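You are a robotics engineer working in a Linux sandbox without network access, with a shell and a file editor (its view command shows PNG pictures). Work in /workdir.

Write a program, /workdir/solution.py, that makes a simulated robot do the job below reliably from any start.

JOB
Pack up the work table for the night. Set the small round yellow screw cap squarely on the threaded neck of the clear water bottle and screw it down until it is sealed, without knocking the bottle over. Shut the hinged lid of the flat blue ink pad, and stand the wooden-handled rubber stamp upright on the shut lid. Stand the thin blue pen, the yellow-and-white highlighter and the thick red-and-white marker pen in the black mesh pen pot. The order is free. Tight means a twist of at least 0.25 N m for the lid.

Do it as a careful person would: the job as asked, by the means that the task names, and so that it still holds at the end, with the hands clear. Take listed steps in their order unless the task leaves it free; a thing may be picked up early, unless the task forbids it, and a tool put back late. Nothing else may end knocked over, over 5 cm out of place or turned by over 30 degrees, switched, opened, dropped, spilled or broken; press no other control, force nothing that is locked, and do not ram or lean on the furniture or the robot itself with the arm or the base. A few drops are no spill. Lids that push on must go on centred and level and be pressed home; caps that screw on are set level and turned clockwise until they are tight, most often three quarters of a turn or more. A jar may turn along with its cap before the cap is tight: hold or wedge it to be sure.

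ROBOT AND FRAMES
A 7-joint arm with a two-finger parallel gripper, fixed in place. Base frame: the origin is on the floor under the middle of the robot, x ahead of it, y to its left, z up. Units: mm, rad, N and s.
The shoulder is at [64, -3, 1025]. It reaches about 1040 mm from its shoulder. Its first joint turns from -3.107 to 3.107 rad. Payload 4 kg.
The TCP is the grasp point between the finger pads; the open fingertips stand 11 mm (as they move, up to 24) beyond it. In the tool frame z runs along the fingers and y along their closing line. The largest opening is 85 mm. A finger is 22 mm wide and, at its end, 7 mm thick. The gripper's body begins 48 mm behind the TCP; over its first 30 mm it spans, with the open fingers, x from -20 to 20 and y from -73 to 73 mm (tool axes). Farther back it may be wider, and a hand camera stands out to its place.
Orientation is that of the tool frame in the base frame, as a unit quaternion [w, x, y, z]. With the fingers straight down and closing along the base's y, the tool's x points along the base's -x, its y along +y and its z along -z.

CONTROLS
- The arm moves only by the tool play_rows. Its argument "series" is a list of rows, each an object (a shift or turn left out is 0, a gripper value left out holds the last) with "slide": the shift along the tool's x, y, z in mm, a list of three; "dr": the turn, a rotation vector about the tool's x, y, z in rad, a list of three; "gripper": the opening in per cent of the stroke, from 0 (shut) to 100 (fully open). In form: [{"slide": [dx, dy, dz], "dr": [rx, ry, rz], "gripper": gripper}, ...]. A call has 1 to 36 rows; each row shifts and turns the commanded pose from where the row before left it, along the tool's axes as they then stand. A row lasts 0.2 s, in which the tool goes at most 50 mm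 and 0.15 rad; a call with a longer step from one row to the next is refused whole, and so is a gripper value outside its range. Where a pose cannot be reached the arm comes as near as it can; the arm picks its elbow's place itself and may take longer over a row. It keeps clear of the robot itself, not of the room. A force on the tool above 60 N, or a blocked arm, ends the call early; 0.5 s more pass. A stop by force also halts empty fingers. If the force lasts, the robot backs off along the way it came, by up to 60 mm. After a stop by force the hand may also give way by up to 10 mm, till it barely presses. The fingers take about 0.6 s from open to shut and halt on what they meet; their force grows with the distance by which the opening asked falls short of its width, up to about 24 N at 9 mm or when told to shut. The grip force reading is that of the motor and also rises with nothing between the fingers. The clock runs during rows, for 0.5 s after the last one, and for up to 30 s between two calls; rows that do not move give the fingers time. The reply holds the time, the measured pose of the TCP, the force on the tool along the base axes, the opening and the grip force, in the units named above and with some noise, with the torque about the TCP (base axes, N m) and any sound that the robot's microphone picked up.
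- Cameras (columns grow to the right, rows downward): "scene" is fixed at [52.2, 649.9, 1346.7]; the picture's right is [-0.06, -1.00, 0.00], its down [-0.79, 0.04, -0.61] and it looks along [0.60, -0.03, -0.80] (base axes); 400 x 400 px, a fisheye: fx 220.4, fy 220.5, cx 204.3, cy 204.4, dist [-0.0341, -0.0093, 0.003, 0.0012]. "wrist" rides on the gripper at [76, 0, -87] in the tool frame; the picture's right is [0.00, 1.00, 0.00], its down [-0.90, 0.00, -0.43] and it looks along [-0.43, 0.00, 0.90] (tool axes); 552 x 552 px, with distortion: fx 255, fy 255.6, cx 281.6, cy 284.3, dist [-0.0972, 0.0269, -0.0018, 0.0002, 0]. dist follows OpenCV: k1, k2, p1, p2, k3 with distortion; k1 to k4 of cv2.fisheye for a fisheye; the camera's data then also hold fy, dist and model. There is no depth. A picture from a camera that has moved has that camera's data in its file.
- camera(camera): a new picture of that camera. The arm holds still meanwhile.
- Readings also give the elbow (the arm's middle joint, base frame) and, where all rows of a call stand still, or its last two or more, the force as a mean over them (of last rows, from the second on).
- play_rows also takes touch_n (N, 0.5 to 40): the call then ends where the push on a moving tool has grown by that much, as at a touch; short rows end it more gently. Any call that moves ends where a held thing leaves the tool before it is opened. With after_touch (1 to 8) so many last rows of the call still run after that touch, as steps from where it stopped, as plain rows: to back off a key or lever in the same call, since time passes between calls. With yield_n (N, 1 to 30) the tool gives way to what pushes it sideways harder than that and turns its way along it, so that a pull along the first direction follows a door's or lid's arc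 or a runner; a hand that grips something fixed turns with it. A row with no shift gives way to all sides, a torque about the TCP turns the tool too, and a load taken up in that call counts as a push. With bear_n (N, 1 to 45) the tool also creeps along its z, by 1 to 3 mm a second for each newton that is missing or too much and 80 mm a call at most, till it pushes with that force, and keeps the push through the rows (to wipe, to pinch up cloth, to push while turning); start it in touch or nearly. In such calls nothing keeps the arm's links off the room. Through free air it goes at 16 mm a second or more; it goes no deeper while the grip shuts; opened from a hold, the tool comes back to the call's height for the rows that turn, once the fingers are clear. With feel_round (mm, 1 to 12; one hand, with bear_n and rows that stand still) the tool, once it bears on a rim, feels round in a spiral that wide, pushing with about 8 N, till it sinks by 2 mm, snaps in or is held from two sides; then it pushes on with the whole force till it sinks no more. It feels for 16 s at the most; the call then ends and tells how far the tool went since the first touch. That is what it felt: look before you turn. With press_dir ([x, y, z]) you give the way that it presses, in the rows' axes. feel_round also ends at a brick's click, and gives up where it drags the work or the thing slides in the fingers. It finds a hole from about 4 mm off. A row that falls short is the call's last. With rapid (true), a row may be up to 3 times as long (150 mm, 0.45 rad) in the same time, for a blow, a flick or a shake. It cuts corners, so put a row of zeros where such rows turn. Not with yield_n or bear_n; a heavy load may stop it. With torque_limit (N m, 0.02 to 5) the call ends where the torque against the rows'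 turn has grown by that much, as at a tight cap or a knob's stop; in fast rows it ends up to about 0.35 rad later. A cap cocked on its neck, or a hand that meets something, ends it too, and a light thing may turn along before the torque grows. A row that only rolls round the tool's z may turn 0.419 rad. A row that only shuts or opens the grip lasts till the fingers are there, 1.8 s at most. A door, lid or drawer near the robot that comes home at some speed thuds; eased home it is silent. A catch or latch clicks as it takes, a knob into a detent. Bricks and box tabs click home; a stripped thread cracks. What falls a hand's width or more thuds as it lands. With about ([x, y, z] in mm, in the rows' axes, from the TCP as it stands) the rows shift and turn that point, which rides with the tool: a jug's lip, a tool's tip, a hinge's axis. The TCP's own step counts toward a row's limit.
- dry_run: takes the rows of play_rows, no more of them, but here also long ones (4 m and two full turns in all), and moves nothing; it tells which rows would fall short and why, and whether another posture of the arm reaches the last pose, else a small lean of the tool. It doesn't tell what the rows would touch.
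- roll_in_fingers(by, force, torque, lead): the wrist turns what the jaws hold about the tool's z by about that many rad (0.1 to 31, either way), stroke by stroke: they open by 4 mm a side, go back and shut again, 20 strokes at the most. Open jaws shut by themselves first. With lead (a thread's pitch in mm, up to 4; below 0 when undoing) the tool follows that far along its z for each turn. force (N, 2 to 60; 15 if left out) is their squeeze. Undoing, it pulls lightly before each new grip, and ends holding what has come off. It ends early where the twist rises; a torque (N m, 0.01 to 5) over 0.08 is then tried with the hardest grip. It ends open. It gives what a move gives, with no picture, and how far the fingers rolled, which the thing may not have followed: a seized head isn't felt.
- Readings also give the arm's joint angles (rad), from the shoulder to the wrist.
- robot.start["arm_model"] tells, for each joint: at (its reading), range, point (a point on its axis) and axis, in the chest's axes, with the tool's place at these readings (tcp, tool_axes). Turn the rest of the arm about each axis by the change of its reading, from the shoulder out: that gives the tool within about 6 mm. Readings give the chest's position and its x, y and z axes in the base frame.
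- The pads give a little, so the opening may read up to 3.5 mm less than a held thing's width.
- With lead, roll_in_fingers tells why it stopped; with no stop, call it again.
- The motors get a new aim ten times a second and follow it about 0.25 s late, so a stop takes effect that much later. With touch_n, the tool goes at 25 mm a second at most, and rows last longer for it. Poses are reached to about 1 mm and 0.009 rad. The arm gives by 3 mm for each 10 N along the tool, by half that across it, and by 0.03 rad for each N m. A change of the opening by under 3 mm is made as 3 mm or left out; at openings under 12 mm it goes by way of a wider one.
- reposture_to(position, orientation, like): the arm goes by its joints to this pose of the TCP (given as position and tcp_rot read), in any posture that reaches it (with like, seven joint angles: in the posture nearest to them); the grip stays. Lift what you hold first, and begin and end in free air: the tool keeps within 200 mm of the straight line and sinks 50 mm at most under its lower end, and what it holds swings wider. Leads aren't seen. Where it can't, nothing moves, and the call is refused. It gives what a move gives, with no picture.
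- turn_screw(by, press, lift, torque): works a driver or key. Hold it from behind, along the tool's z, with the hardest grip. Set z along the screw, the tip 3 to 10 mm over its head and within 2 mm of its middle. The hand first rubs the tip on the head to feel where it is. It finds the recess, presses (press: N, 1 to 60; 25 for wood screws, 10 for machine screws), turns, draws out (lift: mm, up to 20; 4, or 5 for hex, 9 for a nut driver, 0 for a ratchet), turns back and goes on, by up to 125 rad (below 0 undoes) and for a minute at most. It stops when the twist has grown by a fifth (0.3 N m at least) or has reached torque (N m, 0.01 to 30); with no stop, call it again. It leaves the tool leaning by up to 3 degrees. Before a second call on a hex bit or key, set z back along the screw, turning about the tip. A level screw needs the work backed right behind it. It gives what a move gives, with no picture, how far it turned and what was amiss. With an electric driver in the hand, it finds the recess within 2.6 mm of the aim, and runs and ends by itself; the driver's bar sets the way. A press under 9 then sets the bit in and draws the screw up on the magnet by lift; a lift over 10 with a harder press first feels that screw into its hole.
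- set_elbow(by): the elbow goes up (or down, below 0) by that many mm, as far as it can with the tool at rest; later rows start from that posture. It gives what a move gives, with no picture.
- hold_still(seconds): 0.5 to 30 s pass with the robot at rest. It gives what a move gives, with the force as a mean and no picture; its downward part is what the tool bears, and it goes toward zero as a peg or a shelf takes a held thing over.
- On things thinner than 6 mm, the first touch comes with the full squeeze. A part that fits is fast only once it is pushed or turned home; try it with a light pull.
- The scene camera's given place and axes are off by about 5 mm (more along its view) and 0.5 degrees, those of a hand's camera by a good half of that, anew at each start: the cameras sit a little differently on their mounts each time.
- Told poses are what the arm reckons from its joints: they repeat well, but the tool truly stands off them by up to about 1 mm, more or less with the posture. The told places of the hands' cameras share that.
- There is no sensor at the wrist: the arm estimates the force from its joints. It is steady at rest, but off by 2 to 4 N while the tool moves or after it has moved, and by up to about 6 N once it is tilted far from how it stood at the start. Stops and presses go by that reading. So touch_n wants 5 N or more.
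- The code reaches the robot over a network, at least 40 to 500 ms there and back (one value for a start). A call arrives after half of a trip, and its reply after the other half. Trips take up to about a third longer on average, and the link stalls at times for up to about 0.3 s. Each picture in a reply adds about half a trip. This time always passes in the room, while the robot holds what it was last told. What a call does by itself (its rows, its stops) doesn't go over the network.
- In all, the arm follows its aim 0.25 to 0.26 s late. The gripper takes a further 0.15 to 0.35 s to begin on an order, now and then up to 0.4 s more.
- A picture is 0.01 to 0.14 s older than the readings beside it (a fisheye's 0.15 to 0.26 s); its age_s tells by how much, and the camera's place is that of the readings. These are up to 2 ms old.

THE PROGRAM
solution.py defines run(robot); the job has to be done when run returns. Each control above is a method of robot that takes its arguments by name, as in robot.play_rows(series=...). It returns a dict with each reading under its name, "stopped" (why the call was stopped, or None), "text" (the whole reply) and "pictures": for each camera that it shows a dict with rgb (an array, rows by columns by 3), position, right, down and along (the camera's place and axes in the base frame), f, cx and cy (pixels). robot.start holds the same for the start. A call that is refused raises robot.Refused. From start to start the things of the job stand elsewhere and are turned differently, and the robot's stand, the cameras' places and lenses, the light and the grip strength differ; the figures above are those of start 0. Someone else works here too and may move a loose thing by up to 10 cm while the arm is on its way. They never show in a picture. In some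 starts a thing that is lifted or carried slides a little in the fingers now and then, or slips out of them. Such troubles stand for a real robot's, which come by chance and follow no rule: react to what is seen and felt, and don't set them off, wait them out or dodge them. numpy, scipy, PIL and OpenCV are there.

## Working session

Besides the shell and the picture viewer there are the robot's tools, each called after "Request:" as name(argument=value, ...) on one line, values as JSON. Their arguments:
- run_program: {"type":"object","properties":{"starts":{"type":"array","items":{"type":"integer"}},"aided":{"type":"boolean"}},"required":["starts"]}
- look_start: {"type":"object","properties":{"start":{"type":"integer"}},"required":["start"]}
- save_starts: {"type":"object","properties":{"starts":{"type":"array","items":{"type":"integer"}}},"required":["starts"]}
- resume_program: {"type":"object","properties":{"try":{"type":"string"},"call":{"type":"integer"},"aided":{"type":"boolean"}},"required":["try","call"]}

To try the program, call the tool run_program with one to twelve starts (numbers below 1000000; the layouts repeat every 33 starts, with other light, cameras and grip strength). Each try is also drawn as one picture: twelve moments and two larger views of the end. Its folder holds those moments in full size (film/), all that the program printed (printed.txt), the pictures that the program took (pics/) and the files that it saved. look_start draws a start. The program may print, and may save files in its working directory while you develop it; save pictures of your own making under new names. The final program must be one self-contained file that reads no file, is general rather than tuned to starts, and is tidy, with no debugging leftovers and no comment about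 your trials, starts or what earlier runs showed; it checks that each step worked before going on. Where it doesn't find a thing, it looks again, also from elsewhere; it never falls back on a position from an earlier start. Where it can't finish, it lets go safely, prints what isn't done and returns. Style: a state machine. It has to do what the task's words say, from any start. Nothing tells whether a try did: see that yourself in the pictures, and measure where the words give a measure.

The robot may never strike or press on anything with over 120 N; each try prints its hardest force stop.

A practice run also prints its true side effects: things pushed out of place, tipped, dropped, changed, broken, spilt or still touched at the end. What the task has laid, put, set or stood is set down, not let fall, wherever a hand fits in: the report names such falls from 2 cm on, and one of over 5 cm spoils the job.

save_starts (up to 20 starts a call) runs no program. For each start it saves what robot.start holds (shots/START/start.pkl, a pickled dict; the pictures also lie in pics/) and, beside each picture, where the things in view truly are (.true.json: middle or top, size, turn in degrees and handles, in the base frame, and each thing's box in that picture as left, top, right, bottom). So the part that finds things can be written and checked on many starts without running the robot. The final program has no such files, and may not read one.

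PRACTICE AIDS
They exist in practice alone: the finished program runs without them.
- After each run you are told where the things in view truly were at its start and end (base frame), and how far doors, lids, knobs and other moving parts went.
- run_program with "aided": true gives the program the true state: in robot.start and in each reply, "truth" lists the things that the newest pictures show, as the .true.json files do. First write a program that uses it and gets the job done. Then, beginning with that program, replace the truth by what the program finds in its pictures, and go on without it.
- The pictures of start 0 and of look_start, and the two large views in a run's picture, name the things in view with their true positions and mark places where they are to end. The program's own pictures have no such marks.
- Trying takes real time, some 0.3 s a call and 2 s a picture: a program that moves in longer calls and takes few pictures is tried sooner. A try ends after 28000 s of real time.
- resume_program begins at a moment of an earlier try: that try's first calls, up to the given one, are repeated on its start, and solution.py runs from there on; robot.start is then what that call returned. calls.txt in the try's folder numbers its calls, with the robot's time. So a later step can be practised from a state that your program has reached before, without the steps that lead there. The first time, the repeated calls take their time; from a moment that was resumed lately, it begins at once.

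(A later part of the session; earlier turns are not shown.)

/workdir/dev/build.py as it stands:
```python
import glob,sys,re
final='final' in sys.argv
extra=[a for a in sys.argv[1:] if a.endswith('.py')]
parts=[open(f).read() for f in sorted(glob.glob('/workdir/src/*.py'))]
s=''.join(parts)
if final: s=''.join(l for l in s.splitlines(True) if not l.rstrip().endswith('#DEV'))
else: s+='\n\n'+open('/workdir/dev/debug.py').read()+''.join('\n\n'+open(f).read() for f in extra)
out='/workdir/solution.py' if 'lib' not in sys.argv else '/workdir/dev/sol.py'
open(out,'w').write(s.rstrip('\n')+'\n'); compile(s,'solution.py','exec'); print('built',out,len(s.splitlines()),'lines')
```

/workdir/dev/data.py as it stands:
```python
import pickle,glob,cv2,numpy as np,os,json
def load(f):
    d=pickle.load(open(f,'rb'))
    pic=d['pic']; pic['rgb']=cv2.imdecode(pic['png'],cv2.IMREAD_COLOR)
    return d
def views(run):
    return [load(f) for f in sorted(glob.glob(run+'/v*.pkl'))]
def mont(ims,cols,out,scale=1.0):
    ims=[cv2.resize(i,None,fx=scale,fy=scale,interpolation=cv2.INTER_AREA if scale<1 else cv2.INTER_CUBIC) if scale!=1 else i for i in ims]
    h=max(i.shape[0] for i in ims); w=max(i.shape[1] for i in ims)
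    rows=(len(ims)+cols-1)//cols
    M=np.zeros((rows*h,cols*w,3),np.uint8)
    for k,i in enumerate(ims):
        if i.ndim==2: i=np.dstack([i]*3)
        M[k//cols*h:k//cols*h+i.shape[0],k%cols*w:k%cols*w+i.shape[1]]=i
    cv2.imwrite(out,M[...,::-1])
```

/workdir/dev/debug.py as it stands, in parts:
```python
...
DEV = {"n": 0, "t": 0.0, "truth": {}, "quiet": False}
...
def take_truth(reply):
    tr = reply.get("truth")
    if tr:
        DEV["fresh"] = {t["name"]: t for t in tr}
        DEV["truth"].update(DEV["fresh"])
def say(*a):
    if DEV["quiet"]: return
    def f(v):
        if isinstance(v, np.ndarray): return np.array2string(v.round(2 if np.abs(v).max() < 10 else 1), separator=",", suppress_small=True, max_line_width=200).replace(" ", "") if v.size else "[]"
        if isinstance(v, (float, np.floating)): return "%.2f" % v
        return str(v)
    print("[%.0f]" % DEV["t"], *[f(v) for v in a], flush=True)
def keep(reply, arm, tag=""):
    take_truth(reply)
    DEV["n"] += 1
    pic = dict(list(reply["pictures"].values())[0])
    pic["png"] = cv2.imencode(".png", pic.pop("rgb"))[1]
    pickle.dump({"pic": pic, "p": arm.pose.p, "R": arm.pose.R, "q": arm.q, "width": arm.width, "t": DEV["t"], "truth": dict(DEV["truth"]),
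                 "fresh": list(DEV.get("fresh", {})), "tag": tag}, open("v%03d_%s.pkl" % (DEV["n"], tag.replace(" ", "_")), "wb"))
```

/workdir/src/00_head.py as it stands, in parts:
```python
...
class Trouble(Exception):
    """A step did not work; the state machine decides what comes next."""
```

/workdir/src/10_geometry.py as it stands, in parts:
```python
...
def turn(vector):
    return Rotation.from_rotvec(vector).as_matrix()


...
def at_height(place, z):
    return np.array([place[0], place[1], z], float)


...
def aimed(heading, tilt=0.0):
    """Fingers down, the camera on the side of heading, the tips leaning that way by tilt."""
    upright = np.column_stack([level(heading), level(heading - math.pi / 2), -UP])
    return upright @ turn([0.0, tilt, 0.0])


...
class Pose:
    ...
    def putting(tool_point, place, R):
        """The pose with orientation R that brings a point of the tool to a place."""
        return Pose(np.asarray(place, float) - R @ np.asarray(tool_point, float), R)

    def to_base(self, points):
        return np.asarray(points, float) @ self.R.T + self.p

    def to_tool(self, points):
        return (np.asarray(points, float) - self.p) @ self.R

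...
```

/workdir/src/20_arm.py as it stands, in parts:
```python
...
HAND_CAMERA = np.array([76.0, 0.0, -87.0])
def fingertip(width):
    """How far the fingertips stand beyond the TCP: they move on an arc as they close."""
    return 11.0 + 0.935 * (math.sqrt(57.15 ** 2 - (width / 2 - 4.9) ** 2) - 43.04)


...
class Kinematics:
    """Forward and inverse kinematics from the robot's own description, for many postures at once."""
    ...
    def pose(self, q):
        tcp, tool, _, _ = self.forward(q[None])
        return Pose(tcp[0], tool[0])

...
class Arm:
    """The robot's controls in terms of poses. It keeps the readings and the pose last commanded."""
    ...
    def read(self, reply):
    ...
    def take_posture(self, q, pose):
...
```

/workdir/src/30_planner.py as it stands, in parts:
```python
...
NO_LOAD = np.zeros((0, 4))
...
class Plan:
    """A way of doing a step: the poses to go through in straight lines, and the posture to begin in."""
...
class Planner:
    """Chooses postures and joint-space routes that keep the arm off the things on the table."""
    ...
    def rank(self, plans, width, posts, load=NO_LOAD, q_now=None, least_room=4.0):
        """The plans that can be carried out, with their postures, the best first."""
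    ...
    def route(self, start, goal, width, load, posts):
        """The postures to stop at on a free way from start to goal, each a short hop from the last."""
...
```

View /tmp/m.png

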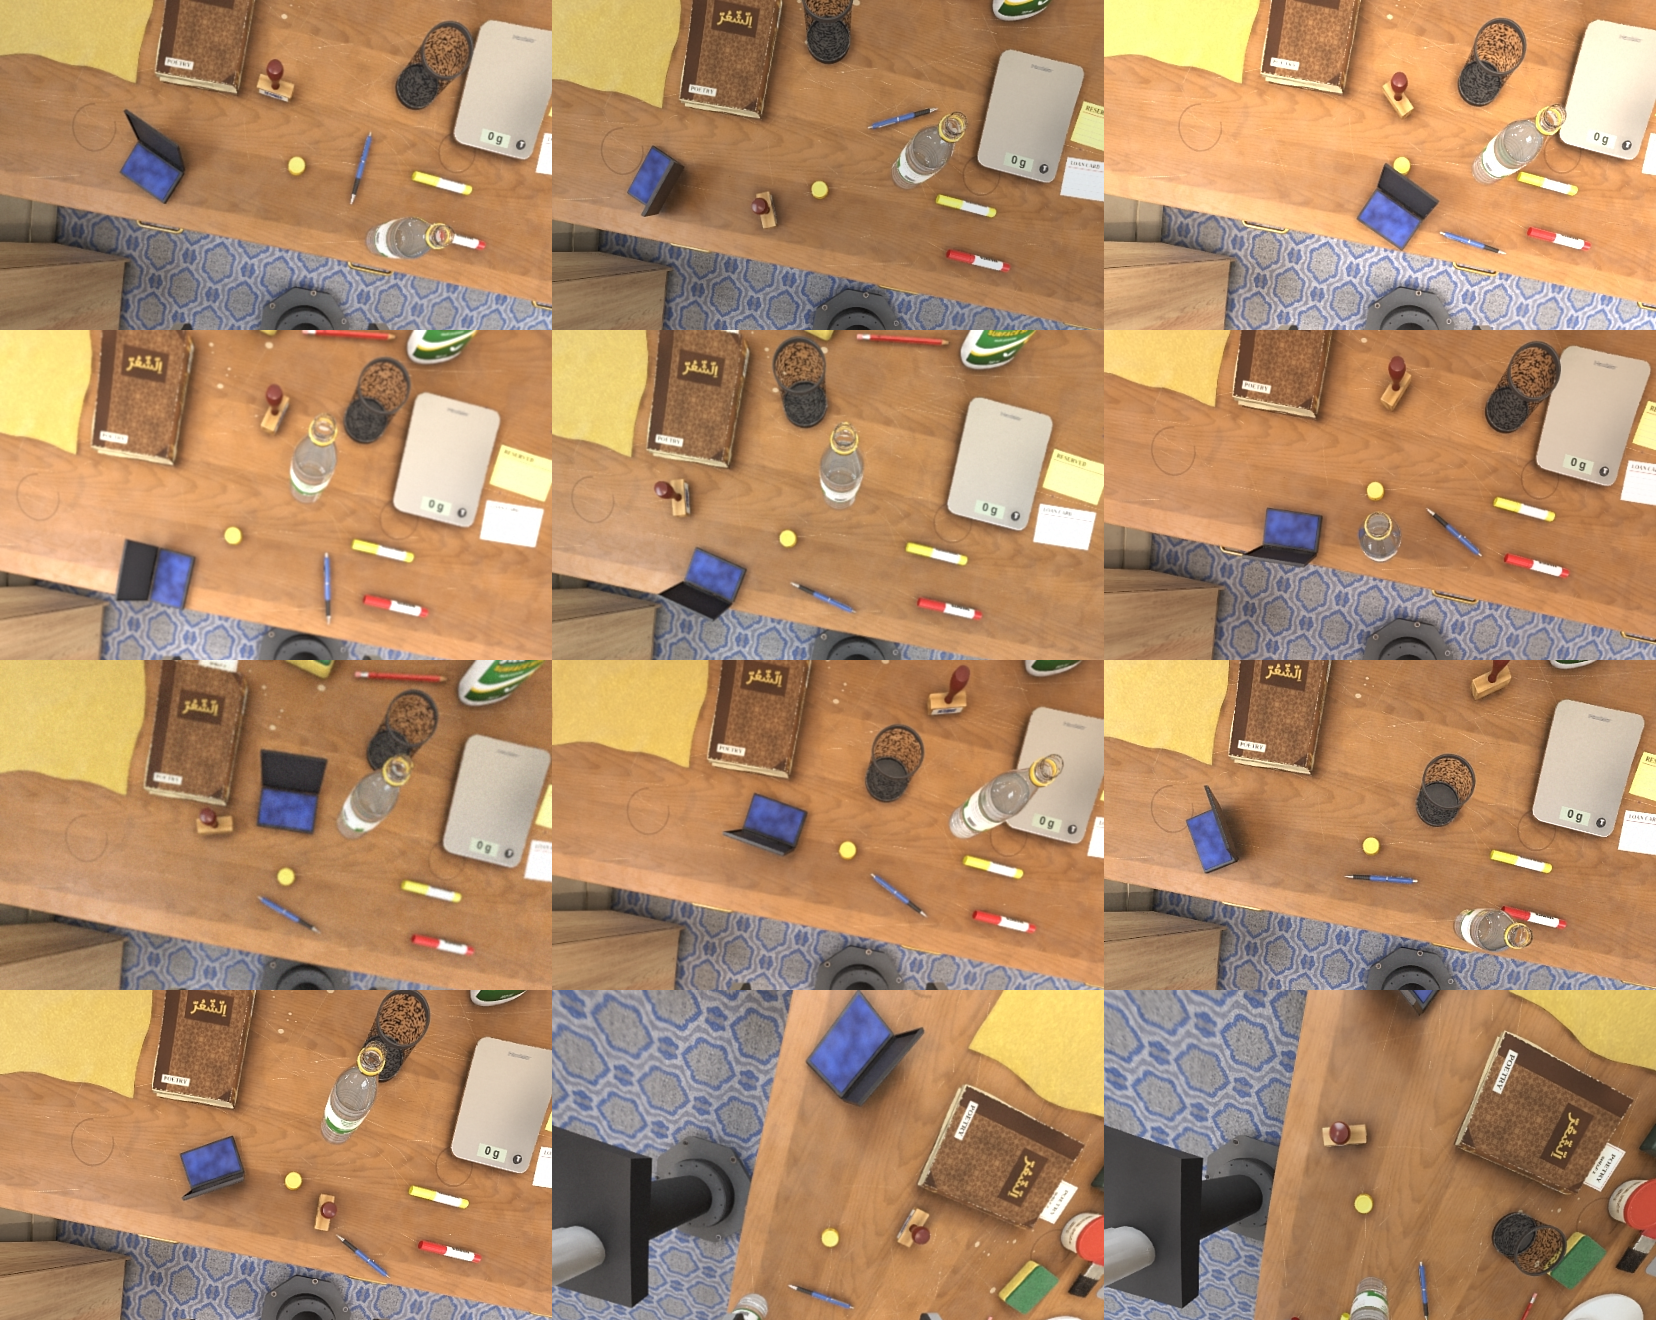

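```bash
cd /workdir && cat > src/40_camera.py <<'EOF'
# ---------------------------------------------------------------------------- the hand camera

def box(x, y, z):
    """The corners of a box, given its range along each axis."""
    return np.array(list(itertools.product(x, y, z)), float)


def fill_outline(canvas, pixels, value):
    """Fill the convex outline of some points, placed to a sixteenth of a pixel."""
    outline = cv2.convexHull(np.rint(np.clip(pixels, -4000, 4000) * 16).astype(np.int32))
    cv2.fillConvexPoly(canvas, outline, value, cv2.LINE_8, 4)


def sample(picture, pixels):
    """The values of a picture at these pixels; zero outside it."""
    u, v = (pixels[..., i].astype(np.float32).reshape(-1, pixels.shape[-2]) for i in (0, 1))
    return cv2.remap(picture, u, v, cv2.INTER_LINEAR).reshape(pixels.shape[:-1] + picture.shape[2:])


def hand_outline(width):
    """Convex pieces, in tool axes, that cover what the camera sees of its own hand."""
    tip, half = fingertip(width), width / 2
    pad = box((-12.0, 12.0), (half - 1.0, half + 9.0), (tip - 40.0, tip + 1.5))
    link = np.vstack([box((-15.0, 15.0), (half + 3.0, half + 20.0), (tip - 36.0,)),
                      box((-20.0, 20.0), (half / 2 + 5.0, 76.0), (-52.0, -62.0))])
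    knuckle = np.vstack([box((-21.0, 21.0), (half + 2.0, half + 14.0), (tip - 38.0,)),
                         box((-21.0, 21.0), (2.0, 40.0), (-70.0,))])
    body = np.vstack([box((-21.0, 21.0), (-42.0, 42.0), (-47.0,)), box((-40.0, 42.0), (-76.0, 76.0), (-88.0,))])
    return [body] + [piece * (1, side, 1) for piece in (pad, link, knuckle) for side in (-1, 1)]


class View:
    """A picture of the hand camera with its lens and its place."""

    def __init__(self, picture, tool, width):
        self.rgb = np.asarray(picture["rgb"])
        self.size = self.rgb.shape[:2]
        self.tool, self.width = tool, width
        self.told = self.camera = Pose(np.array(picture["position"], float),
                                       Rotation.from_matrix(np.column_stack(
                                           [picture[axis] for axis in ("right", "down", "along")])).as_matrix())
        self.focal = np.array([picture["f"], picture.get("fy", picture["f"])])
        self.centre = np.array([picture["cx"], picture["cy"]])
        self.dist = np.array(picture.get("dist", np.zeros(5)), float)
        self.free = None

    def set_mount(self, mount):
        """Correct the told place by the mount's error: a turn and a shift in the camera's axes."""
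        self.camera = Pose(self.told.to_base(mount[3:]), self.told.R @ turn(mount[:3]))

    def mask_hand(self):
        hand = np.zeros(self.size, np.uint8)
        for piece in hand_outline(self.width):
            fill_outline(hand, self.project(self.tool.to_base(piece)), 1)
        self.free = 1 - cv2.dilate(hand, np.ones((5, 5), np.uint8))

    def project(self, points):
        local = self.camera.to_tool(points)
        depth = np.maximum(local[..., 2], 0.5 * np.hypot(local[..., 0], local[..., 1]) + 1e-6)
        x, y = local[..., 0] / depth, local[..., 1] / depth
        k1, k2, p1, p2, k3 = self.dist
        r2 = x * x + y * y
        scale = 1.0 + r2 * (k1 + r2 * (k2 + r2 * k3)) + 2.0 * (p1 * y + p2 * x)
        return np.stack([x * scale + p2 * r2, y * scale + p1 * r2], -1) * self.focal + self.centre

    def sights(self, pixels):
        """The directions of pixels, in the camera's axes."""
        plain = ((pixels - self.centre) / self.focal).reshape(-1, 1, 2).astype(float)
        flat = cv2.undistortPointsIter(plain, np.eye(3), self.dist, None, None, (cv2.TERM_CRITERIA_COUNT, 12, 0))
        return np.concatenate([flat, np.ones((len(flat), 1, 1))], 2).reshape(pixels.shape[:-1] + (3,))

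    def meet_level(self, sights, z):
        """Where lines of sight come down to the height z."""
        rays = sights @ self.camera.R.T
        return self.camera.p + rays * ((z - self.camera.p[2]) / np.minimum(rays[..., 2:], -0.05))

    def pixel_grid(self, step):
        rows, columns = np.mgrid[0:self.size[0]:step, 0:self.size[1]:step]
        return np.dstack([columns, rows]).astype(float)

    def texture(self, fine, coarse):
        """The picture's detail between two scales, at an even contrast."""
        grey = np.log(self.rgb.astype(np.float32).sum(2) + 30.0)
        detail = cv2.GaussianBlur(grey, (0, 0), fine) - cv2.GaussianBlur(grey, (0, 0), coarse)
        return detail / np.sqrt(cv2.GaussianBlur(detail ** 2, (0, 0), 2.0 * coarse) + 1e-4)


def sweep_for_table(views):
    """The height at which the pictures agree best with each other."""
    textures = [view.texture(3.0, 10.0) * view.free for view in views]
    grid = views[0].pixel_grid(6)
    sights = views[0].sights(grid)
    heights = min(view.camera.p[2] for view in views) - np.arange(250.0, 750.0, 6.0)
    agreement = np.zeros(len(heights))
    for first, second in itertools.combinations(range(len(views)), 2):
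        own = sample(textures[first], grid)
        for i, z in enumerate(heights):
            other = sample(textures[second], views[second].project(views[first].meet_level(sights, z)))
            agreement[i] += (own * other).sum()
    return heights[np.argmax(agreement)]


def match_table(first, second, table):
    """The lines of sight from two views to the same spots on the table top."""
    grid = first.pixel_grid(1)
    into_second = second.project(first.meet_level(first.sights(grid), table))
    shared = cv2.erode(first.free & sample(second.free, into_second), np.ones((21, 21), np.uint8), borderValue=0)
    own, other = (np.clip(128.0 + 45.0 * texture, 0, 255).astype(np.uint8) for texture in
                  (first.texture(1.0, 5.0), sample(second.texture(1.0, 5.0), into_second)))
    spots = cv2.goodFeaturesToTrack(own, 400, 0.02, 10, mask=shared, blockSize=9)
    if spots is None:
        return np.zeros((2, 0, 3))
    found, _, error = cv2.calcOpticalFlowPyrLK(own, other, spots, None, winSize=(21, 21), maxLevel=2)
    back = cv2.calcOpticalFlowPyrLK(other, own, found, None, winSize=(21, 21), maxLevel=2)[0]
    good = (np.linalg.norm(back - spots, axis=2)[:, 0] < 0.3) & (error[:, 0] < 30.0)
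    if not good.any():
        return np.zeros((2, 0, 3))
    there = second.project(first.meet_level(first.sights(found[good, 0]), table))
    return first.sights(spots[good, 0]), second.sights(there)


def calibrate(views, mount, table):
    """The mount's error and the table's height that make the pictures of the table top agree."""
    spread = np.array([0.006] * 3 + [3.0, 3.0, 4.0])
    for tolerance in (3.0, 1.0, 0.6):
        matches = [(first, second, *match_table(first, second, table))
                   for first, second in itertools.combinations(views, 2)]

        def misfit(guess):
            for view in views:
                view.set_mount(guess[:6] * spread)
            gaps = [(first.meet_level(a, guess[6]) - second.meet_level(b, guess[6]))[:, :2].ravel()
                    for first, second, a, b in matches]
            return np.concatenate(gaps + [0.3 * tolerance * guess[:6]])

        best = least_squares(misfit, np.r_[mount / spread, table], loss="cauchy", f_scale=tolerance).x
        gaps = misfit(best)
        mount, table = best[:6] * spread, best[6]
    say("calib", len(gaps) // 2, np.median(np.abs(gaps)), mount[:3] * 57.3, mount[3:], table)  #DEV
    return mount, table


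EOF
python3 dev/build.py lib && cat >> dev/data.py <<'EOF'
def mk(S,d):
    v=S.View(d['pic'],S.Pose(d['p'],d['R']),d['width']); v.mask_hand(); v.d=d; return v
EOF
cat > dev/t_cal.py <<'EOF'
import sys,time; sys.path.insert(0,'dev')
from data import *; import sol as S
for s in range(11):
    V=[mk(S,d) for d in views('runs/012_start%d'%s)]
    t=time.time(); z=S.sweep_for_table(V); t1=time.time()
    m,z2=S.calibrate(V,np.zeros(6),z); print(s,z,round(t1-t,1),round(time.time()-t1,1))
    if s==0:
        im=V[0].rgb.copy(); c,_=cv2.findContours(V[0].free,cv2.RETR_LIST,1); cv2.drawContours(im,c,-1,(0,255,0),1); mont([im],1,'/tmp/m.png',1.5)
EOF
python3 dev/t_cal.py
```

```text
built /workdir/dev/sol.py 598 lines
[0] calib 2581 0.69 [-0.11,0.15,0.1] [0.56,4.48,-2.39] 781.76
0 788.4000000000001 0.6 4.6
[0] calib 2728 0.60 [0.14,0.05,0.18] [1.15,2.6,-4.5] 783.72
1 789.4000000000001 0.7 5.4
[0] calib 2599 0.55 [0.34,0.13,-0.07] [-1.26,-0.65,-3.48] 782.27
2 789.2 0.7 5.3
[0] calib 2286 0.51 [-0.05,0.,-0.12] [1.22,-0.4,-5.09] 781.67
3 788.9000000000001 0.7 5.5
[0] calib 2257 0.60 [0.05,0.3,0.1] [4.12,0.13,-0.06] 781.45
4 788.8 0.7 5.5
[0] calib 2456 0.66 [0.14,0.26,0.12] [-1.82,-1.49,-0.89] 783.07
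5 795.4000000000001 0.7 5.3
[0] calib 2497 0.59 [0.09,0.48,-0.22] [0.68,-1.57,2.67] 780.79
6 795.3 0.7 5.4
[0] calib 2256 1.06 [0.02,0.01,0.21] [2.13,-0.5,0.02] 782.84
7 795.0999999999999 0.7 5.3
[0] calib 2433 0.65 [0.09,-0.29,0.18] [-0.61,1.63,-4.11] 781.77
8 789.8 0.7 5.2
[0] calib 2757 0.48 [-0.01,-0.11,0.11] [2.54,-1.67,1.66] 781.84
9 794.8 0.7 5.1
[0] calib 2440 0.48 [-0.1,-0.13,0.21] [-0.34,-1.94,-2.87] 781.08
10 788.7 0.6 4.7
```

View /tmp/m.png

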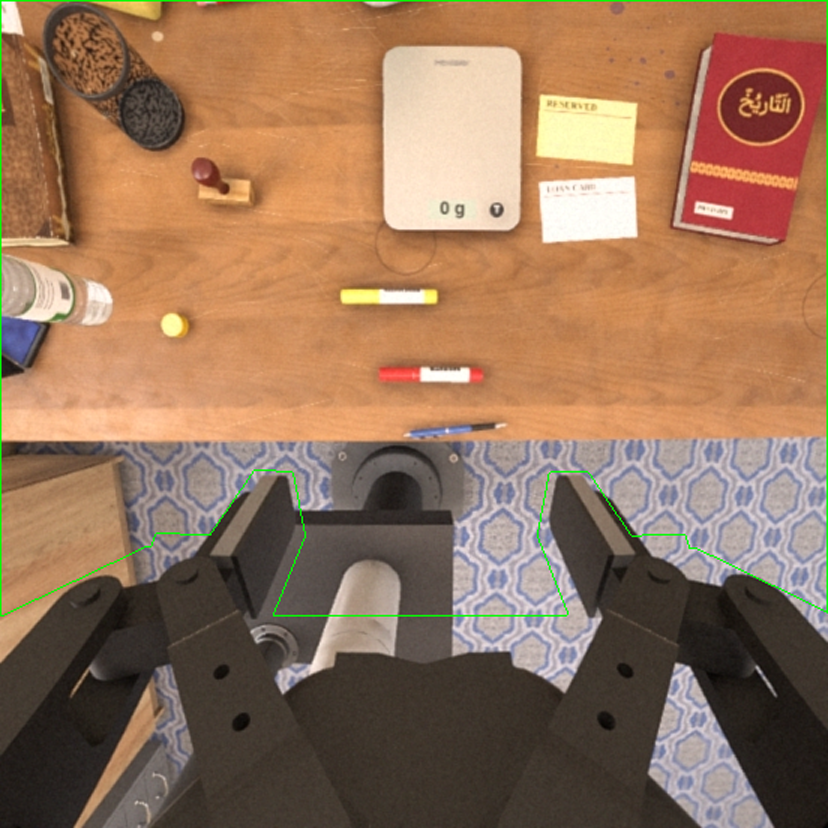

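```bash
cd /workdir && cat > dev/t_cal2.py <<'EOF'
import sys,time,itertools; sys.path.insert(0,'dev')
from data import *; import sol as S
ims=[]
for s in (1,7):
    V=[mk(S,d) for d in views('runs/012_start%d'%s)]
    m,z=S.calibrate(V,np.zeros(6),788.)
    im=[v.rgb.copy() for v in V]
    for i,j in itertools.combinations(range(6),2):
        a,b=S.match_table(V[i],V[j],z)
        if not len(a): continue
        ra,rb=a@V[i].camera.R.T,b@V[j].camera.R.T
        A=V[i].meet_level(a,z);B=V[j].meet_level(b,z)
        da=(ra/ra[:,2:]-rb/rb[:,2:])[:,:2]; g=(B-A)[:,:2]
        h=(g*da).sum(1)/(da*da).sum(1); e=(g[:,0]*da[:,1]-g[:,1]*da[:,0])/np.linalg.norm(da,axis=1)
        ok=np.abs(h)<5
        if s==1: print(i,j,len(a),ok.sum(),'h',np.percentile(h[ok],[10,25,50,75,90]).round(1),'epi',np.percentile(e[ok],[10,50,90]).round(2))
        for p,hh in zip(V[i].project(A),h):
            c=(0,0,255) if hh<-2 else (0,255,255) if hh<0 else (0,255,0) if hh<2 else (255,255,0) if hh<5 else (255,0,255)
            cv2.circle(im[i],tuple(int(x) for x in p),2,c,-1)
    ims+=[x[:330] for x in im[:3]]
mont(ims,3,'/tmp/m.png')
EOF
python3 dev/t_cal2.py
```

```text
[0] calib 2727 0.60 [0.14,0.05,0.18] [1.15,2.59,-4.49] 783.72
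0 1 197 156 h [-0.8  0.3  1.   1.7  2.2] epi [-0.07  0.33  0.74]
0 2 116 101 h [-0.9 -0.5  0.   0.4  0.8] epi [-0.64 -0.12  0.33]
0 3 148 122 h [-1.  -0.3  0.1  0.6  1.1] epi [-0.69 -0.18  0.45]
0 4 127 97 h [-0.8 -0.4  0.   0.5  1.3] epi [-1.07 -0.37  0.19]
0 5 173 131 h [-0.6  0.1  0.7  1.3  2.5] epi [-1.41 -0.57  0.02]
1 2 198 149 h [-2.4 -1.8 -1.  -0.3  0.4] epi [-0.96 -0.63 -0.2 ]
1 3 230 158 h [-3.9 -2.7 -1.6 -0.6  1.3] epi [-0.82 -0.11  0.57]
1 4 248 193 h [-2.4 -1.8 -1.1 -0.2  0.6] epi [-0.21  0.88  2.1 ]
1 5 178 142 h [-1.9 -1.2 -0.5  0.4  1.3] epi [-0.52  0.36  1.21]
2 3 201 130 h [-1.1 -0.5  0.4  1.2  2.3] epi [-0.66 -0.05  0.98]
2 4 176 139 h [-0.6 -0.1  0.5  1.2  2.3] epi [-0.61  0.31  1.09]
2 5 117 101 h [-1.3 -0.8 -0.2  0.3  0.8] epi [-0.89 -0.31  0.43]
3 4 249 148 h [-1.9 -0.6  0.5  2.2  3.7] epi [-0.32  0.29  0.87]
3 5 148 113 h [-2.1 -1.1 -0.3  0.5  2.1] epi [-0.96 -0.15  0.4 ]
4 5 225 164 h [-3.1 -2.  -0.9  0.4  1.8] epi [-0.75 -0.1   0.56]
[0] calib 2256 1.05 [0.02,0.01,0.21] [2.13,-0.51,0.02] 782.83
```

View /tmp/m.png

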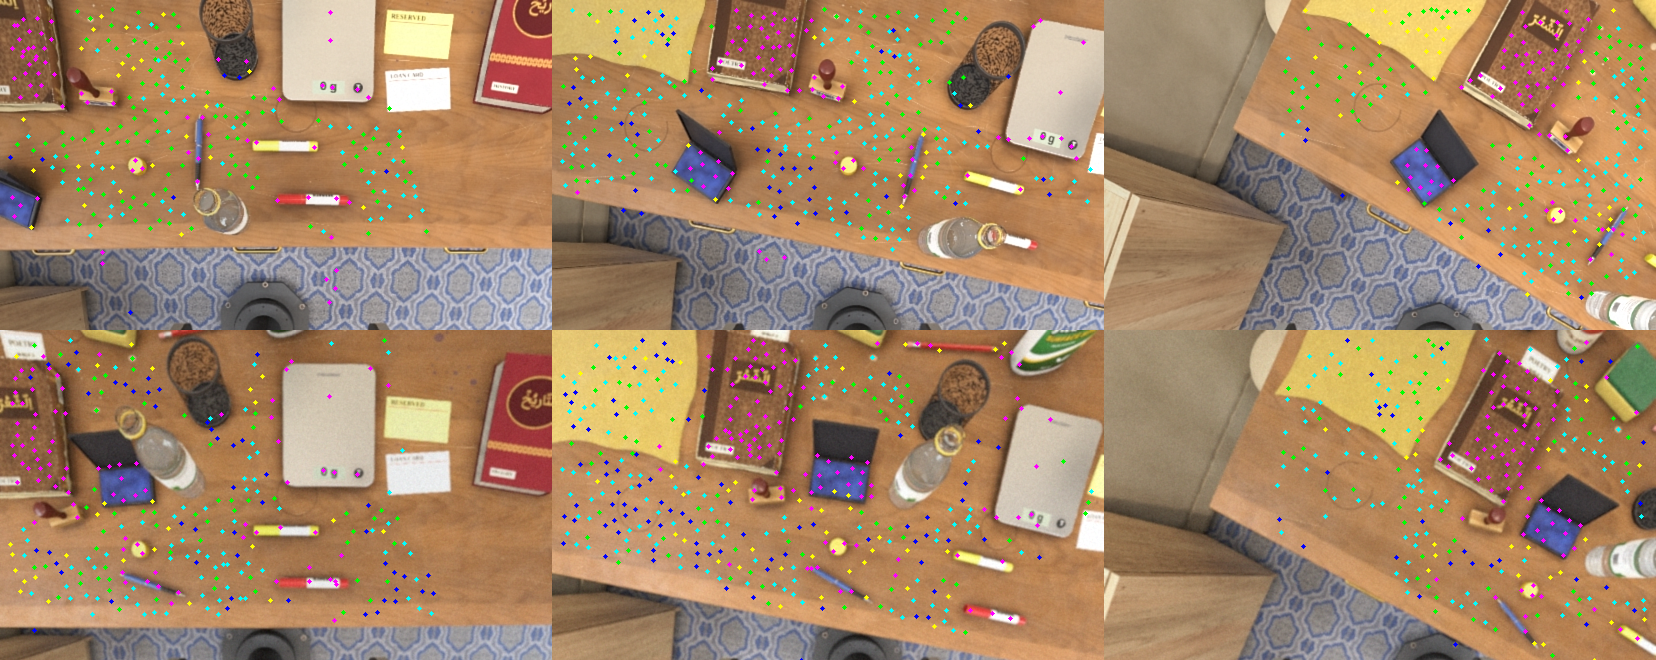

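```bash
cd /workdir && cat > dev/t_cal3.py <<'EOF'
import sys,time,itertools; sys.path.insert(0,'dev')
from data import *; import sol as S
from scipy.optimize import least_squares
S.DEV['quiet']=True
np.set_printoptions(suppress=True,linewidth=200)
for s in (0,1,3,6,9,10):
    V=[mk(S,d) for d in views('runs/012_start%d'%s)]
    m,z=S.calibrate(V,np.zeros(6),788.)
    M=[]
    for i,j in itertools.combinations(range(6),2):
        a,b=S.match_table(V[i],V[j],z)
        if not len(a): continue
        A=V[i].meet_level(a,z);B=V[j].meet_level(b,z)
        ok=np.linalg.norm(A-B,axis=1)<2.5
        M.append((i,j,V[i].project(A[ok]),V[j].project(B[ok])))
    f0,c0,d0=V[0].focal.copy(),V[0].centre.copy(),V[0].dist.copy()
    def mis(x,mode):
        for k,v in enumerate(V):
            mm=x[:6]*[.006,.006,.006,3,3,4]
            if 'v' in mode: mm=mm+x[12+6*k:18+6*k]*[.001,.001,.001,.5,.5,.5]
            v.set_mount(mm)
            if 'l' in mode: v.focal=f0*(1+.01*x[7])*[1,1+.002*x[11]]; v.centre=c0+2*x[8:10]; v.dist=d0+[.01*x[10],0,0,0,0]
            else: v.focal,v.centre,v.dist=f0,c0,d0
        g=[(V[i].meet_level(V[i].sights(a),x[6])-V[j].meet_level(V[j].sights(b),x[6]))[:,:2].ravel() for i,j,a,b in M]
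        return np.concatenate(g+[.5*np.delete(x,6)])
    for mode in ('','l','v','lv'):
        x0=np.zeros(48 if 'v' in mode else 12); x0[6]=z
        r=least_squares(mis,x0,args=(mode,),loss='cauchy',f_scale=.6); x=r.x
        print(s,mode.ljust(2),'%.3f'%np.median(np.abs(r.fun)),(x[:3]*.006*57.3).round(2),(x[3:6]*[3,3,4]).round(1),x[6].round(1),(x[7:12]*[1,2,2,.01,.2]).round(3) if 'l' in mode else '', np.abs(x[12:]).reshape(6,6).max(1).round(1) if 'v' in mode else '')
EOF
python3 dev/t_cal3.py
```

```text
0    0.475 [-0.1   0.15  0.09] [ 0.6  4.6 -2.4] 781.7  
0 l  0.448 [-0.1   0.12  0.09] [-1.   5.2 -2.3] 781.6 [-0.025 -0.985  0.305  0.    -0.091] 
0 v  0.001 [-0.  0.  0.] [-10.7 -92.8 217. ] 1048.8  [558.7 177.7 678.6 251.5 350.5 305.4]
0 lv 0.001 [-0.  0.  0.] [  3.8  -0.1 332.7] 946.8 [-0.002 -0.007  0.001  0.    -0.   ] [495.7 183.  634.4 246.9 392.  186.4]
1    0.431 [0.12 0.05 0.19] [ 1.2  2.4 -4.6] 783.6  
1 l  0.407 [0.09 0.05 0.19] [-0.3  3.6 -5.3] 783.7 [ 0.182 -0.766  0.62  -0.    -0.131] 
1 v  0.001 [0. 0. 0.] [  3.7  -0.  332.6] 945.4  [494.6 178.9 637.4 248.6 395.  188. ]
1 lv 0.001 [ 0. -0.  0.] [ -3.2 -85.4 447.5] 817.3 [ 0.004  0.003  0.004 -0.    -0.   ] [612.3 237.5 619.6  62.6 377.  133. ]
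3    0.296 [-0.06  0.   -0.12] [ 1.2 -0.4 -5.1] 781.6  
3 l  0.272 [-0.03 -0.02 -0.12] [ 0.1 -1.4 -5. ] 781.6 [-0.015 -0.643 -0.62  -0.     0.023] 
3 v  0.001 [-0.01 -0.    0.  ] [ -46.  -101.6  459.8] 807.9  [529.2 149.4 663.7  84.7 466.8 176.2]
3 lv 0.001 [-0. -0. -0.] [ -0.5 -58.7 378.4] 894.1 [-0.005 -0.005 -0.008  0.    -0.001] [587.9 153.4 576.  150.6 430.6 149.2]
6    0.443 [ 0.08  0.47 -0.23] [ 0.7 -1.6  2.6] 780.7  
6 l  0.390 [ 0.08  0.49 -0.22] [ 1.1 -0.2  0.8] 780.6 [ 0.334  0.264  0.731  0.001 -0.118] 
6 v  0.001 [0.01 0.01 0.  ] [-10.7 -22.8 346.3] 918.5  [557.3 354.  677.7  24.6 222.3  53.1]
6 lv 0.001 [0.01 0.01 0.  ] [-10.7 -22.8 346.3] 918.5 [ 0.005 -0.01   0.007  0.    -0.001] [557.3 354.  677.7  24.6 222.3  53.1]
9    0.335 [-0.01 -0.11  0.11] [ 2.6 -1.7  1.6] 781.8  
9 l  0.323 [ 0.01 -0.12  0.11] [ 1.6 -1.9  2.7] 782.0 [-0.233 -0.587 -0.199 -0.     0.052] 
9 v  0.001 [ 0. -0.  0.] [-39.9  98.    1. ] 1330.4  [600.8 402.2 602.1 132.6 135.2 277.3]
9 lv 0.001 [-0. -0. -0.] [ -2.5 -91.6 453.2] 811.2 [-0.     0.002 -0.001  0.    -0.   ] [614.7 225.8 610.7  67.2 390.9 140.9]
10    0.302 [-0.1  -0.13  0.21] [-0.3 -1.9 -2.9] 781.0  
10 l  0.272 [-0.08 -0.14  0.21] [-1.2 -2.1 -3. ] 781.0 [ 0.005 -0.525 -0.253  0.    -0.063] 
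10 v  0.001 [-0.01 -0.   -0.  ] [ 37.8 -90.  534.4] 732.8  [594.  185.5 586.9 195.7 471.7  55.8]
10 lv 0.001 [-0.   -0.01 -0.  ] [  -9.9 -102.   471.6] 793.2 [-0.008 -0.006 -0.012  0.    -0.001] [610.5 231.1 617.5  75.7 392.  156.7]
```

```bash
cd /workdir && python3 - <<'EOF'
import re
s=open('dev/t_cal3.py').read()
s=s.replace("for s in (0,1,3,6,9,10):","for s in range(11):")
s=s.replace("g=[(V[i].meet_level(V[i].sights(a),x[6])-V[j].meet_level(V[j].sights(b),x[6]))[:,:2].ravel() for i,j,a,b in M]","g=[(V[i].meet_level(V[i].sights(a),x[6])-V[j].meet_level(V[j].sights(b),x[6]))[:,:2].ravel()*960/(V[i].camera.p[2]+V[j].camera.p[2]-2*x[6]) for i,j,a,b in M]\n        g=[.8*np.arctan(k/.8) for k in g]")
s=s.replace(",loss='cauchy',f_scale=.6)",",method='lm')").replace("('','l','v','lv')","('v','lv')")
open('dev/t_cal3.py','w').write(s)
EOF
python3 dev/t_cal3.py
```

```text
0 v  0.345 [-0.15  0.14  0.07] [ 0.4  4.  -1.8] 780.9  [0.7 0.7 0.7 1.6 0.7 1.1]
0 lv 0.340 [-0.28  0.1   0.09] [-0.6  7.3 -4.6] 782.8 [ 0.32  -0.736  2.157 -0.    -0.135] [0.9 0.4 1.  0.8 1.  2. ]
1 v  0.259 [0.02 0.05 0.18] [ 1.3  1.7 -3.8] 783.4  [0.3 0.8 0.6 0.9 1.4 0.8]
1 lv 0.257 [-0.02  0.03  0.18] [ 0.8  2.5 -4.6] 783.5 [ 0.148 -0.342  0.578 -0.    -0.053] [0.5 0.7 0.7 1.  1.5 0.7]
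2 v  0.229 [ 0.2   0.12 -0.03] [-1.4 -2.1 -4.1] 782.6  [0.4 0.9 0.9 1.6 0.9 1.6]
2 lv 0.219 [ 0.16  0.11 -0.03] [-2.1 -0.3 -5. ] 783.3 [ 0.22  -0.508  1.143  0.    -0.118] [0.9 1.4 1.1 1.5 1.  2.2]
3 v  0.245 [-0.07 -0.   -0.1 ] [ 1.   0.2 -6.2] 783.0  [0.6 0.3 0.7 1.  0.6 2.1]
3 lv 0.240 [-0.11 -0.02 -0.09] [ 0.2  1.  -6. ] 782.2 [ 0.182 -0.509  0.737 -0.    -0.114] [0.6 0.2 0.3 0.6 0.6 1. ]
4 v  0.288 [0.03 0.24 0.14] [ 4.7  0.6 -1.4] 783.0  [0.5 0.3 1.  1.4 0.6 1. ]
4 lv 0.280 [-0.06  0.23  0.14] [ 4.4  2.5 -3.7] 783.3 [ 0.51  -0.249  1.432  0.    -0.149] [1.1 0.4 1.1 2.2 0.6 0.9]
5 v  0.289 [0.11 0.18 0.11] [-0.8 -1.6 -1.1] 783.2  [0.5 0.9 1.1 1.2 0.7 0.9]
5 lv 0.281 [0.04 0.16 0.11] [-1.2  0.6 -3. ] 783.8 [ 0.381 -0.298  1.487 -0.    -0.141] [0.4 1.  1.2 1.8 1.  1.3]
6 v  0.184 [ 0.09  0.39 -0.2 ] [ 1.9 -1.4  1. ] 781.3  [1.7 1.1 0.9 2.7 0.8 1.1]
6 lv 0.184 [ 0.06  0.38 -0.2 ] [ 1.8 -0.9  0.9] 781.0 [ 0.199 -0.128  0.532  0.    -0.079] [1.1 1.3 1.1 3.  0.9 1.3]
7 v  0.458 [-0.03  0.01  0.17] [ 2.2 -0.2 -1.9] 784.0  [0.6 0.7 0.6 1.  0.9 0.9]
7 lv 0.450 [-0.12 -0.01  0.18] [ 2.1  2.  -3.3] 784.5 [ 0.313 -0.127  1.522 -0.    -0.137] [0.6 0.6 0.6 1.2 0.9 0.7]
8 v  0.274 [ 0.03 -0.25  0.13] [-1.   1.4 -3.5] 781.6  [0.7 0.4 1.  1.1 0.7 1.5]
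8 lv 0.268 [-0.05 -0.27  0.15] [-2.   3.7 -5.5] 782.6 [ 0.309 -0.659  1.476 -0.    -0.129] [1.1 0.4 0.9 1.  0.9 1. ]
9 v  0.271 [ 0.01 -0.14  0.15] [ 2.4 -0.2 -0.3] 783.9  [0.8 0.4 0.9 1.6 0.6 3. ]
9 lv 0.266 [-0.09 -0.15  0.15] [ 1.9  1.8 -2.9] 785.1 [ 0.394 -0.319  1.432 -0.    -0.102] [0.9 0.5 0.8 0.9 0.8 2.6]
10 v  0.222 [-0.14 -0.13  0.17] [-0.3 -1.8 -4.1] 782.1  [1.2 0.5 0.8 0.6 0.8 1. ]
10 lv 0.214 [-0.18 -0.14  0.18] [-0.9 -0.1 -4.7] 782.4 [ 0.197 -0.406  1.088  0.    -0.123] [1.4 0.3 0.4 0.9 0.9 0.7]
```

```bash
cd /workdir && python3 - <<'EOF'
s=open('src/40_camera.py').read()
old=s[s.index("def calibrate("):]
new='''def calibrate(views):
    """The mount's error and the table's height that make the pictures of the table top agree."""
    spread = np.array([0.005, 0.005, 0.005, 2.5, 2.5, 2.5])
    best = np.r_[np.zeros(6), sweep_for_table(views)]
    for tolerance in (0.01, 0.003, 0.002):
        matches = [(first, second, *match_table(first, second, best[6]))
                   for first, second in itertools.combinations(views, 2)]

        def misfit(guess):
            for view in views:
                view.set_mount(guess[:6] * spread)
            gaps = np.concatenate([(first.meet_level(a, guess[6]) - second.meet_level(b, guess[6]))[:, :2]
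                                   / (first.camera.p[2] - guess[6]) for first, second, a, b in matches])
            return np.r_[np.arctan(gaps / tolerance).ravel(), guess[:6]]

        best = least_squares(misfit, best).x
    agreeing = np.sum(np.abs(misfit(best)) < 0.6) // 2
    say("calib", agreeing, best[:3] * spread[:3] * 57.3, best[3:6] * spread[3:], best[6])  #DEV
    if agreeing < 150:
        raise Trouble("the pictures of the table do not agree")
    return best[:6] * spread, best[6]


'''
s=s.replace(old,new)
open('src/40_camera.py','w').write(s)
EOF
cat > dev/e3.py <<'EOF'
SURVEY = [((400, -80, 1290), 0.0, 0.3), ((400, 200, 1290), 0.2, 0.3), ((340, 470, 1290), 0.5, 0.3),
          ((520, 330, 1230), 1.9, 0.0), ((620, 220, 1270), 0.3, 0.5), ((580, 60, 1230), -1.3, 0.0)]
def run(robot):
    arm=Arm(robot); K=Kinematics(robot.start); P=Planner(K); P.table=1000.0
    take_truth(robot.start)
    def go(plans,posts):
        r=P.rank(plans,85,posts,q_now=arm.q)
        if not r: say('no plan'); return False
        for q in P.route(arm.q,r[0].posture,85,NO_LOAD,posts): arm.take_posture(q,K.pose(q))
        return True
    for cam,h,t in SURVEY:
        go([Plan([Pose.putting(HAND_CAMERA,cam,aimed(h,t))])],[])
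        keep(robot.camera(camera='wrist'),arm,'survey')
    P.table=780.0
    T=lambda n: np.array(DEV['truth'][n]['centre'])
    posts=[(*T('water bottle')[:2],34,995),(*T('pen pot')[:2],42,880),(*T('rubber stamp')[:2],35,856),(*T('ink pad lid')[:2],60,860),(1150,100,300,1200)]
    for name,z,dist in (('rubber stamp',820,150),('ink pad',800,190),('pen pot',830,190),('marker pen',790,140),('highlighter',790,140),('pen',785,140),('lid',786,140),('water bottle',985,130)):
        c=at_height(T(name),z)
        for lean in (0.0,0.9):
            plans=[]
            for h in np.arange(0,6.28,0.3):
                tilt=0.445+lean*(1 if name!='water bottle' else 1.1)-0.25 if lean else 0.15
                R=aimed(h,tilt); look=aimed(h,lean and tilt-0.25)[:,2]
                cost=0
                if name in('marker pen','highlighter','pen') or (name=='ink pad' and lean):
                    yaw=math.radians(DEV['truth'][name]['yaw'])+(math.pi/2 if name in('pen',) else 0)
                    cost=5*abs(math.sin(h-yaw))
                for d in (dist,dist+40,dist+90):
                    plans.append(Plan([Pose.putting(HAND_CAMERA,c-d*look,R)],cost+(d-dist)/20))
            try:
                if go(plans,posts): keep(robot.camera(camera='wrist'),arm,name)
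            except Trouble as e: say(name,e)
EOF
python3 dev/build.py lib; python3 dev/build.py dev/e3.py
```

```text
built /workdir/dev/sol.py 600 lines
built /workdir/solution.py 634 lines
```

Request:
run_program(starts=[43], aided=true)

```text
start 43: the program ran to its end; ended at 213 s after 88 calls; force stops 0; side effects: none; picture: runs/013_start43/film.png
truly, at the start (base frame, mm): water bottle middle [624.0, 139.0, 886.0], turned -79.0 degrees; ink pad lid middle [467.0, 336.0, 822.0], turned to 110.0 degrees (shut 0.0, open 180.0); rubber stamp middle [462.0, 130.0, 817.0], turned 1.0 degrees; ink pad middle [514.0, 361.0, 786.0], turned 118.0 degrees; pen middle [396.0, 32.0, 785.0], turned 64.0 degrees; pen pot middle [767.0, 83.0, 829.0], turned -156.0 degrees; highlighter middle [541.0, -97.0, 788.0], turned 0.0 degrees; marker pen middle [441.0, -151.0, 789.0], turned 0.0 degrees; marker pen cap middle [442.0, -98.0, 789.0], turned 0.0 degrees; highlighter cap middle [541.0, -50.0, 788.0], turned 0.0 degrees; kitchen scale tare button middle [644.0, -225.0, 799.0], slid to -0.0 (shut 0.0, open 2.0); kitchen scale middle [730.0, -170.0, 789.0], turned -90.0 degrees; lid middle [510.0, 200.0, 786.0], turned -90.0 degrees
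truly, at the end (base frame, mm): water bottle middle [624.0, 139.0, 886.0], turned -79.0 degrees; ink pad lid middle [467.0, 336.0, 822.0], turned to 110.0 degrees (shut 0.0, open 180.0); rubber stamp middle [462.0, 130.0, 817.0], turned 1.0 degrees; ink pad middle [514.0, 361.0, 786.0], turned 118.0 degrees; pen middle [396.0, 32.0, 785.0], turned 64.0 degrees; pen pot middle [767.0, 83.0, 829.0], turned -156.0 degrees; highlighter middle [541.0, -97.0, 788.0], turned 0.0 degrees; marker pen middle [441.0, -151.0, 789.0], turned 0.0 degrees; highlighter cap middle [541.0, -50.0, 788.0], turned 0.0 degrees; marker pen cap middle [442.0, -98.0, 789.0], turned 0.0 degrees; kitchen scale middle [730.0, -170.0, 789.0], turned -90.0 degrees; middle table drawer middle [548.0, -25.0, 657.0], slid to 0.0 (shut 0.0, open 330.0); spray bottle trigger middle [917.0, -66.0, 1005.0], turned to -0.0 degrees (shut 0.0, open 20.0); pencil middle [915.0, 60.0, 784.0], turned -81.0 degrees; spray bottle middle [930.0, -100.0, 915.0], turned -70.0 degrees; sponge middle [925.0, 235.0, 796.0]
truly, parts that move: ink pad lid turns from 0 (shut) to 180 (open) degrees: 110 at the start, 110 to 110 on the way, 110 at the end; kitchen scale tare button slides from 0 (shut) to 2 (open) mm: -0 at the start, -0 to -0 on the way, -0 at the end; poetry book cover turns from 0 (shut) to 180 (open) degrees: -0 at the start, -0 to -0 on the way, -0 at the end; spray bottle trigger turns from 0 (shut) to 20 (open) degrees: -0 at the start, -0 to -0 on the way, -0 at the end; middle table drawer slides from 0 (shut) to 330 (open) mm: 0 at the start, 0 to 0 on the way, 0 at the end; left table drawer slides from 0 (shut) to 330 (open) mm: 0 at the start, 0 to 0 on the way, 0 at the end; desk fan vanes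 turns from 0 (shut) to 180 (open) degrees: -0 at the start, -0 to -0 on the way, -0 at the end; press platen slides from 0 (shut) to 60 (open) mm: 0 at the start, 0 to 0 on the way, 0 at the end
```

```bash
cd /workdir && cat runs/013_start43/printed.txt; python3 -c "
import sys; sys.path.insert(0,'dev')
from data import *
V=views('runs/013_start43')[6:]
print([v['tag'] for v in V])
mont([v['pic']['rgb'][70:370,90:470] for v in V],4,'/tmp/m.png',1.15)
for k,t in V[-1]['truth'].items(): print(k,t['centre'],t.get('size'),t.get('yaw'))
"
```

```text
['rubber stamp', 'rubber stamp', 'ink pad', 'ink pad', 'pen pot', 'pen pot', 'marker pen', 'marker pen', 'highlighter', 'highlighter', 'pen', 'pen', 'lid', 'lid', 'water bottle', 'water bottle']
water bottle [624.0, 139.0, 886.0] [64.0, 64.0, 213.0] -79.0
ink pad lid [467.0, 336.0, 822.0] None None
rubber stamp [462.0, 130.0, 817.0] [66.0, 30.0, 75.0] 1.0
ink pad [514.0, 361.0, 786.0] [110.0, 72.0, 12.0] 118.0
pen [396.0, 32.0, 785.0] [142.0, 12.0, 10.0] 64.0
pen pot [767.0, 83.0, 829.0] [80.0, 80.0, 98.0] -156.0
highlighter [541.0, -97.0, 788.0] [17.0, 17.0, 107.0] 0.0
marker pen [441.0, -151.0, 789.0] [18.0, 18.0, 119.0] 0.0
marker pen cap [442.0, -98.0, 789.0] [18.0, 18.0, 45.0] 0.0
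highlighter cap [541.0, -50.0, 788.0] [17.0, 17.0, 40.0] 0.0
kitchen scale tare button [644.0, -225.0, 799.0] None None
kitchen scale [730.0, -170.0, 789.0] [170.0, 220.0, 18.0] -90.0
lid [510.0, 200.0, 786.0] [32.0, 32.0, 13.0] -90.0
poetry book cover [730.0, 417.0, 811.0] None None
book [730.0, 412.0, 795.0] [146.0, 220.0, 30.0] -90.0
spray bottle trigger [917.0, -66.0, 1005.0] None None
middle table drawer [548.0, -25.0, 657.0] None None
left table drawer [548.0, 495.0, 657.0] None None
desk fan vanes [1073.0, 100.0, 1045.0] None None
spray bottle [930.0, -100.0, 915.0] [111.0, 58.0, 270.0] -70.0
sponge [925.0, 235.0, 796.0] None None
dust cloth [757.0, 673.0, 781.0] None None
paste tub lid [965.0, 370.0, 826.0] [86.0, 86.0, 10.0] -90.0
paste tub [965.0, 370.0, 804.0] [78.0, 78.0, 47.0] -90.0
press platen [1060.0, 630.0, 881.0] None None
pencil [915.0, 60.0, 784.0] [172.0, 8.0, 8.0] -81.0
desk fan speed dial [1045.0, 100.0, 827.0] None None
index card [655.0, -350.0, 780.0] [127.0, 76.0, 0.0] -85.0
right table drawer [548.0, -545.0, 657.0] None None
history book cover [736.0, -544.0, 803.0] None None
```

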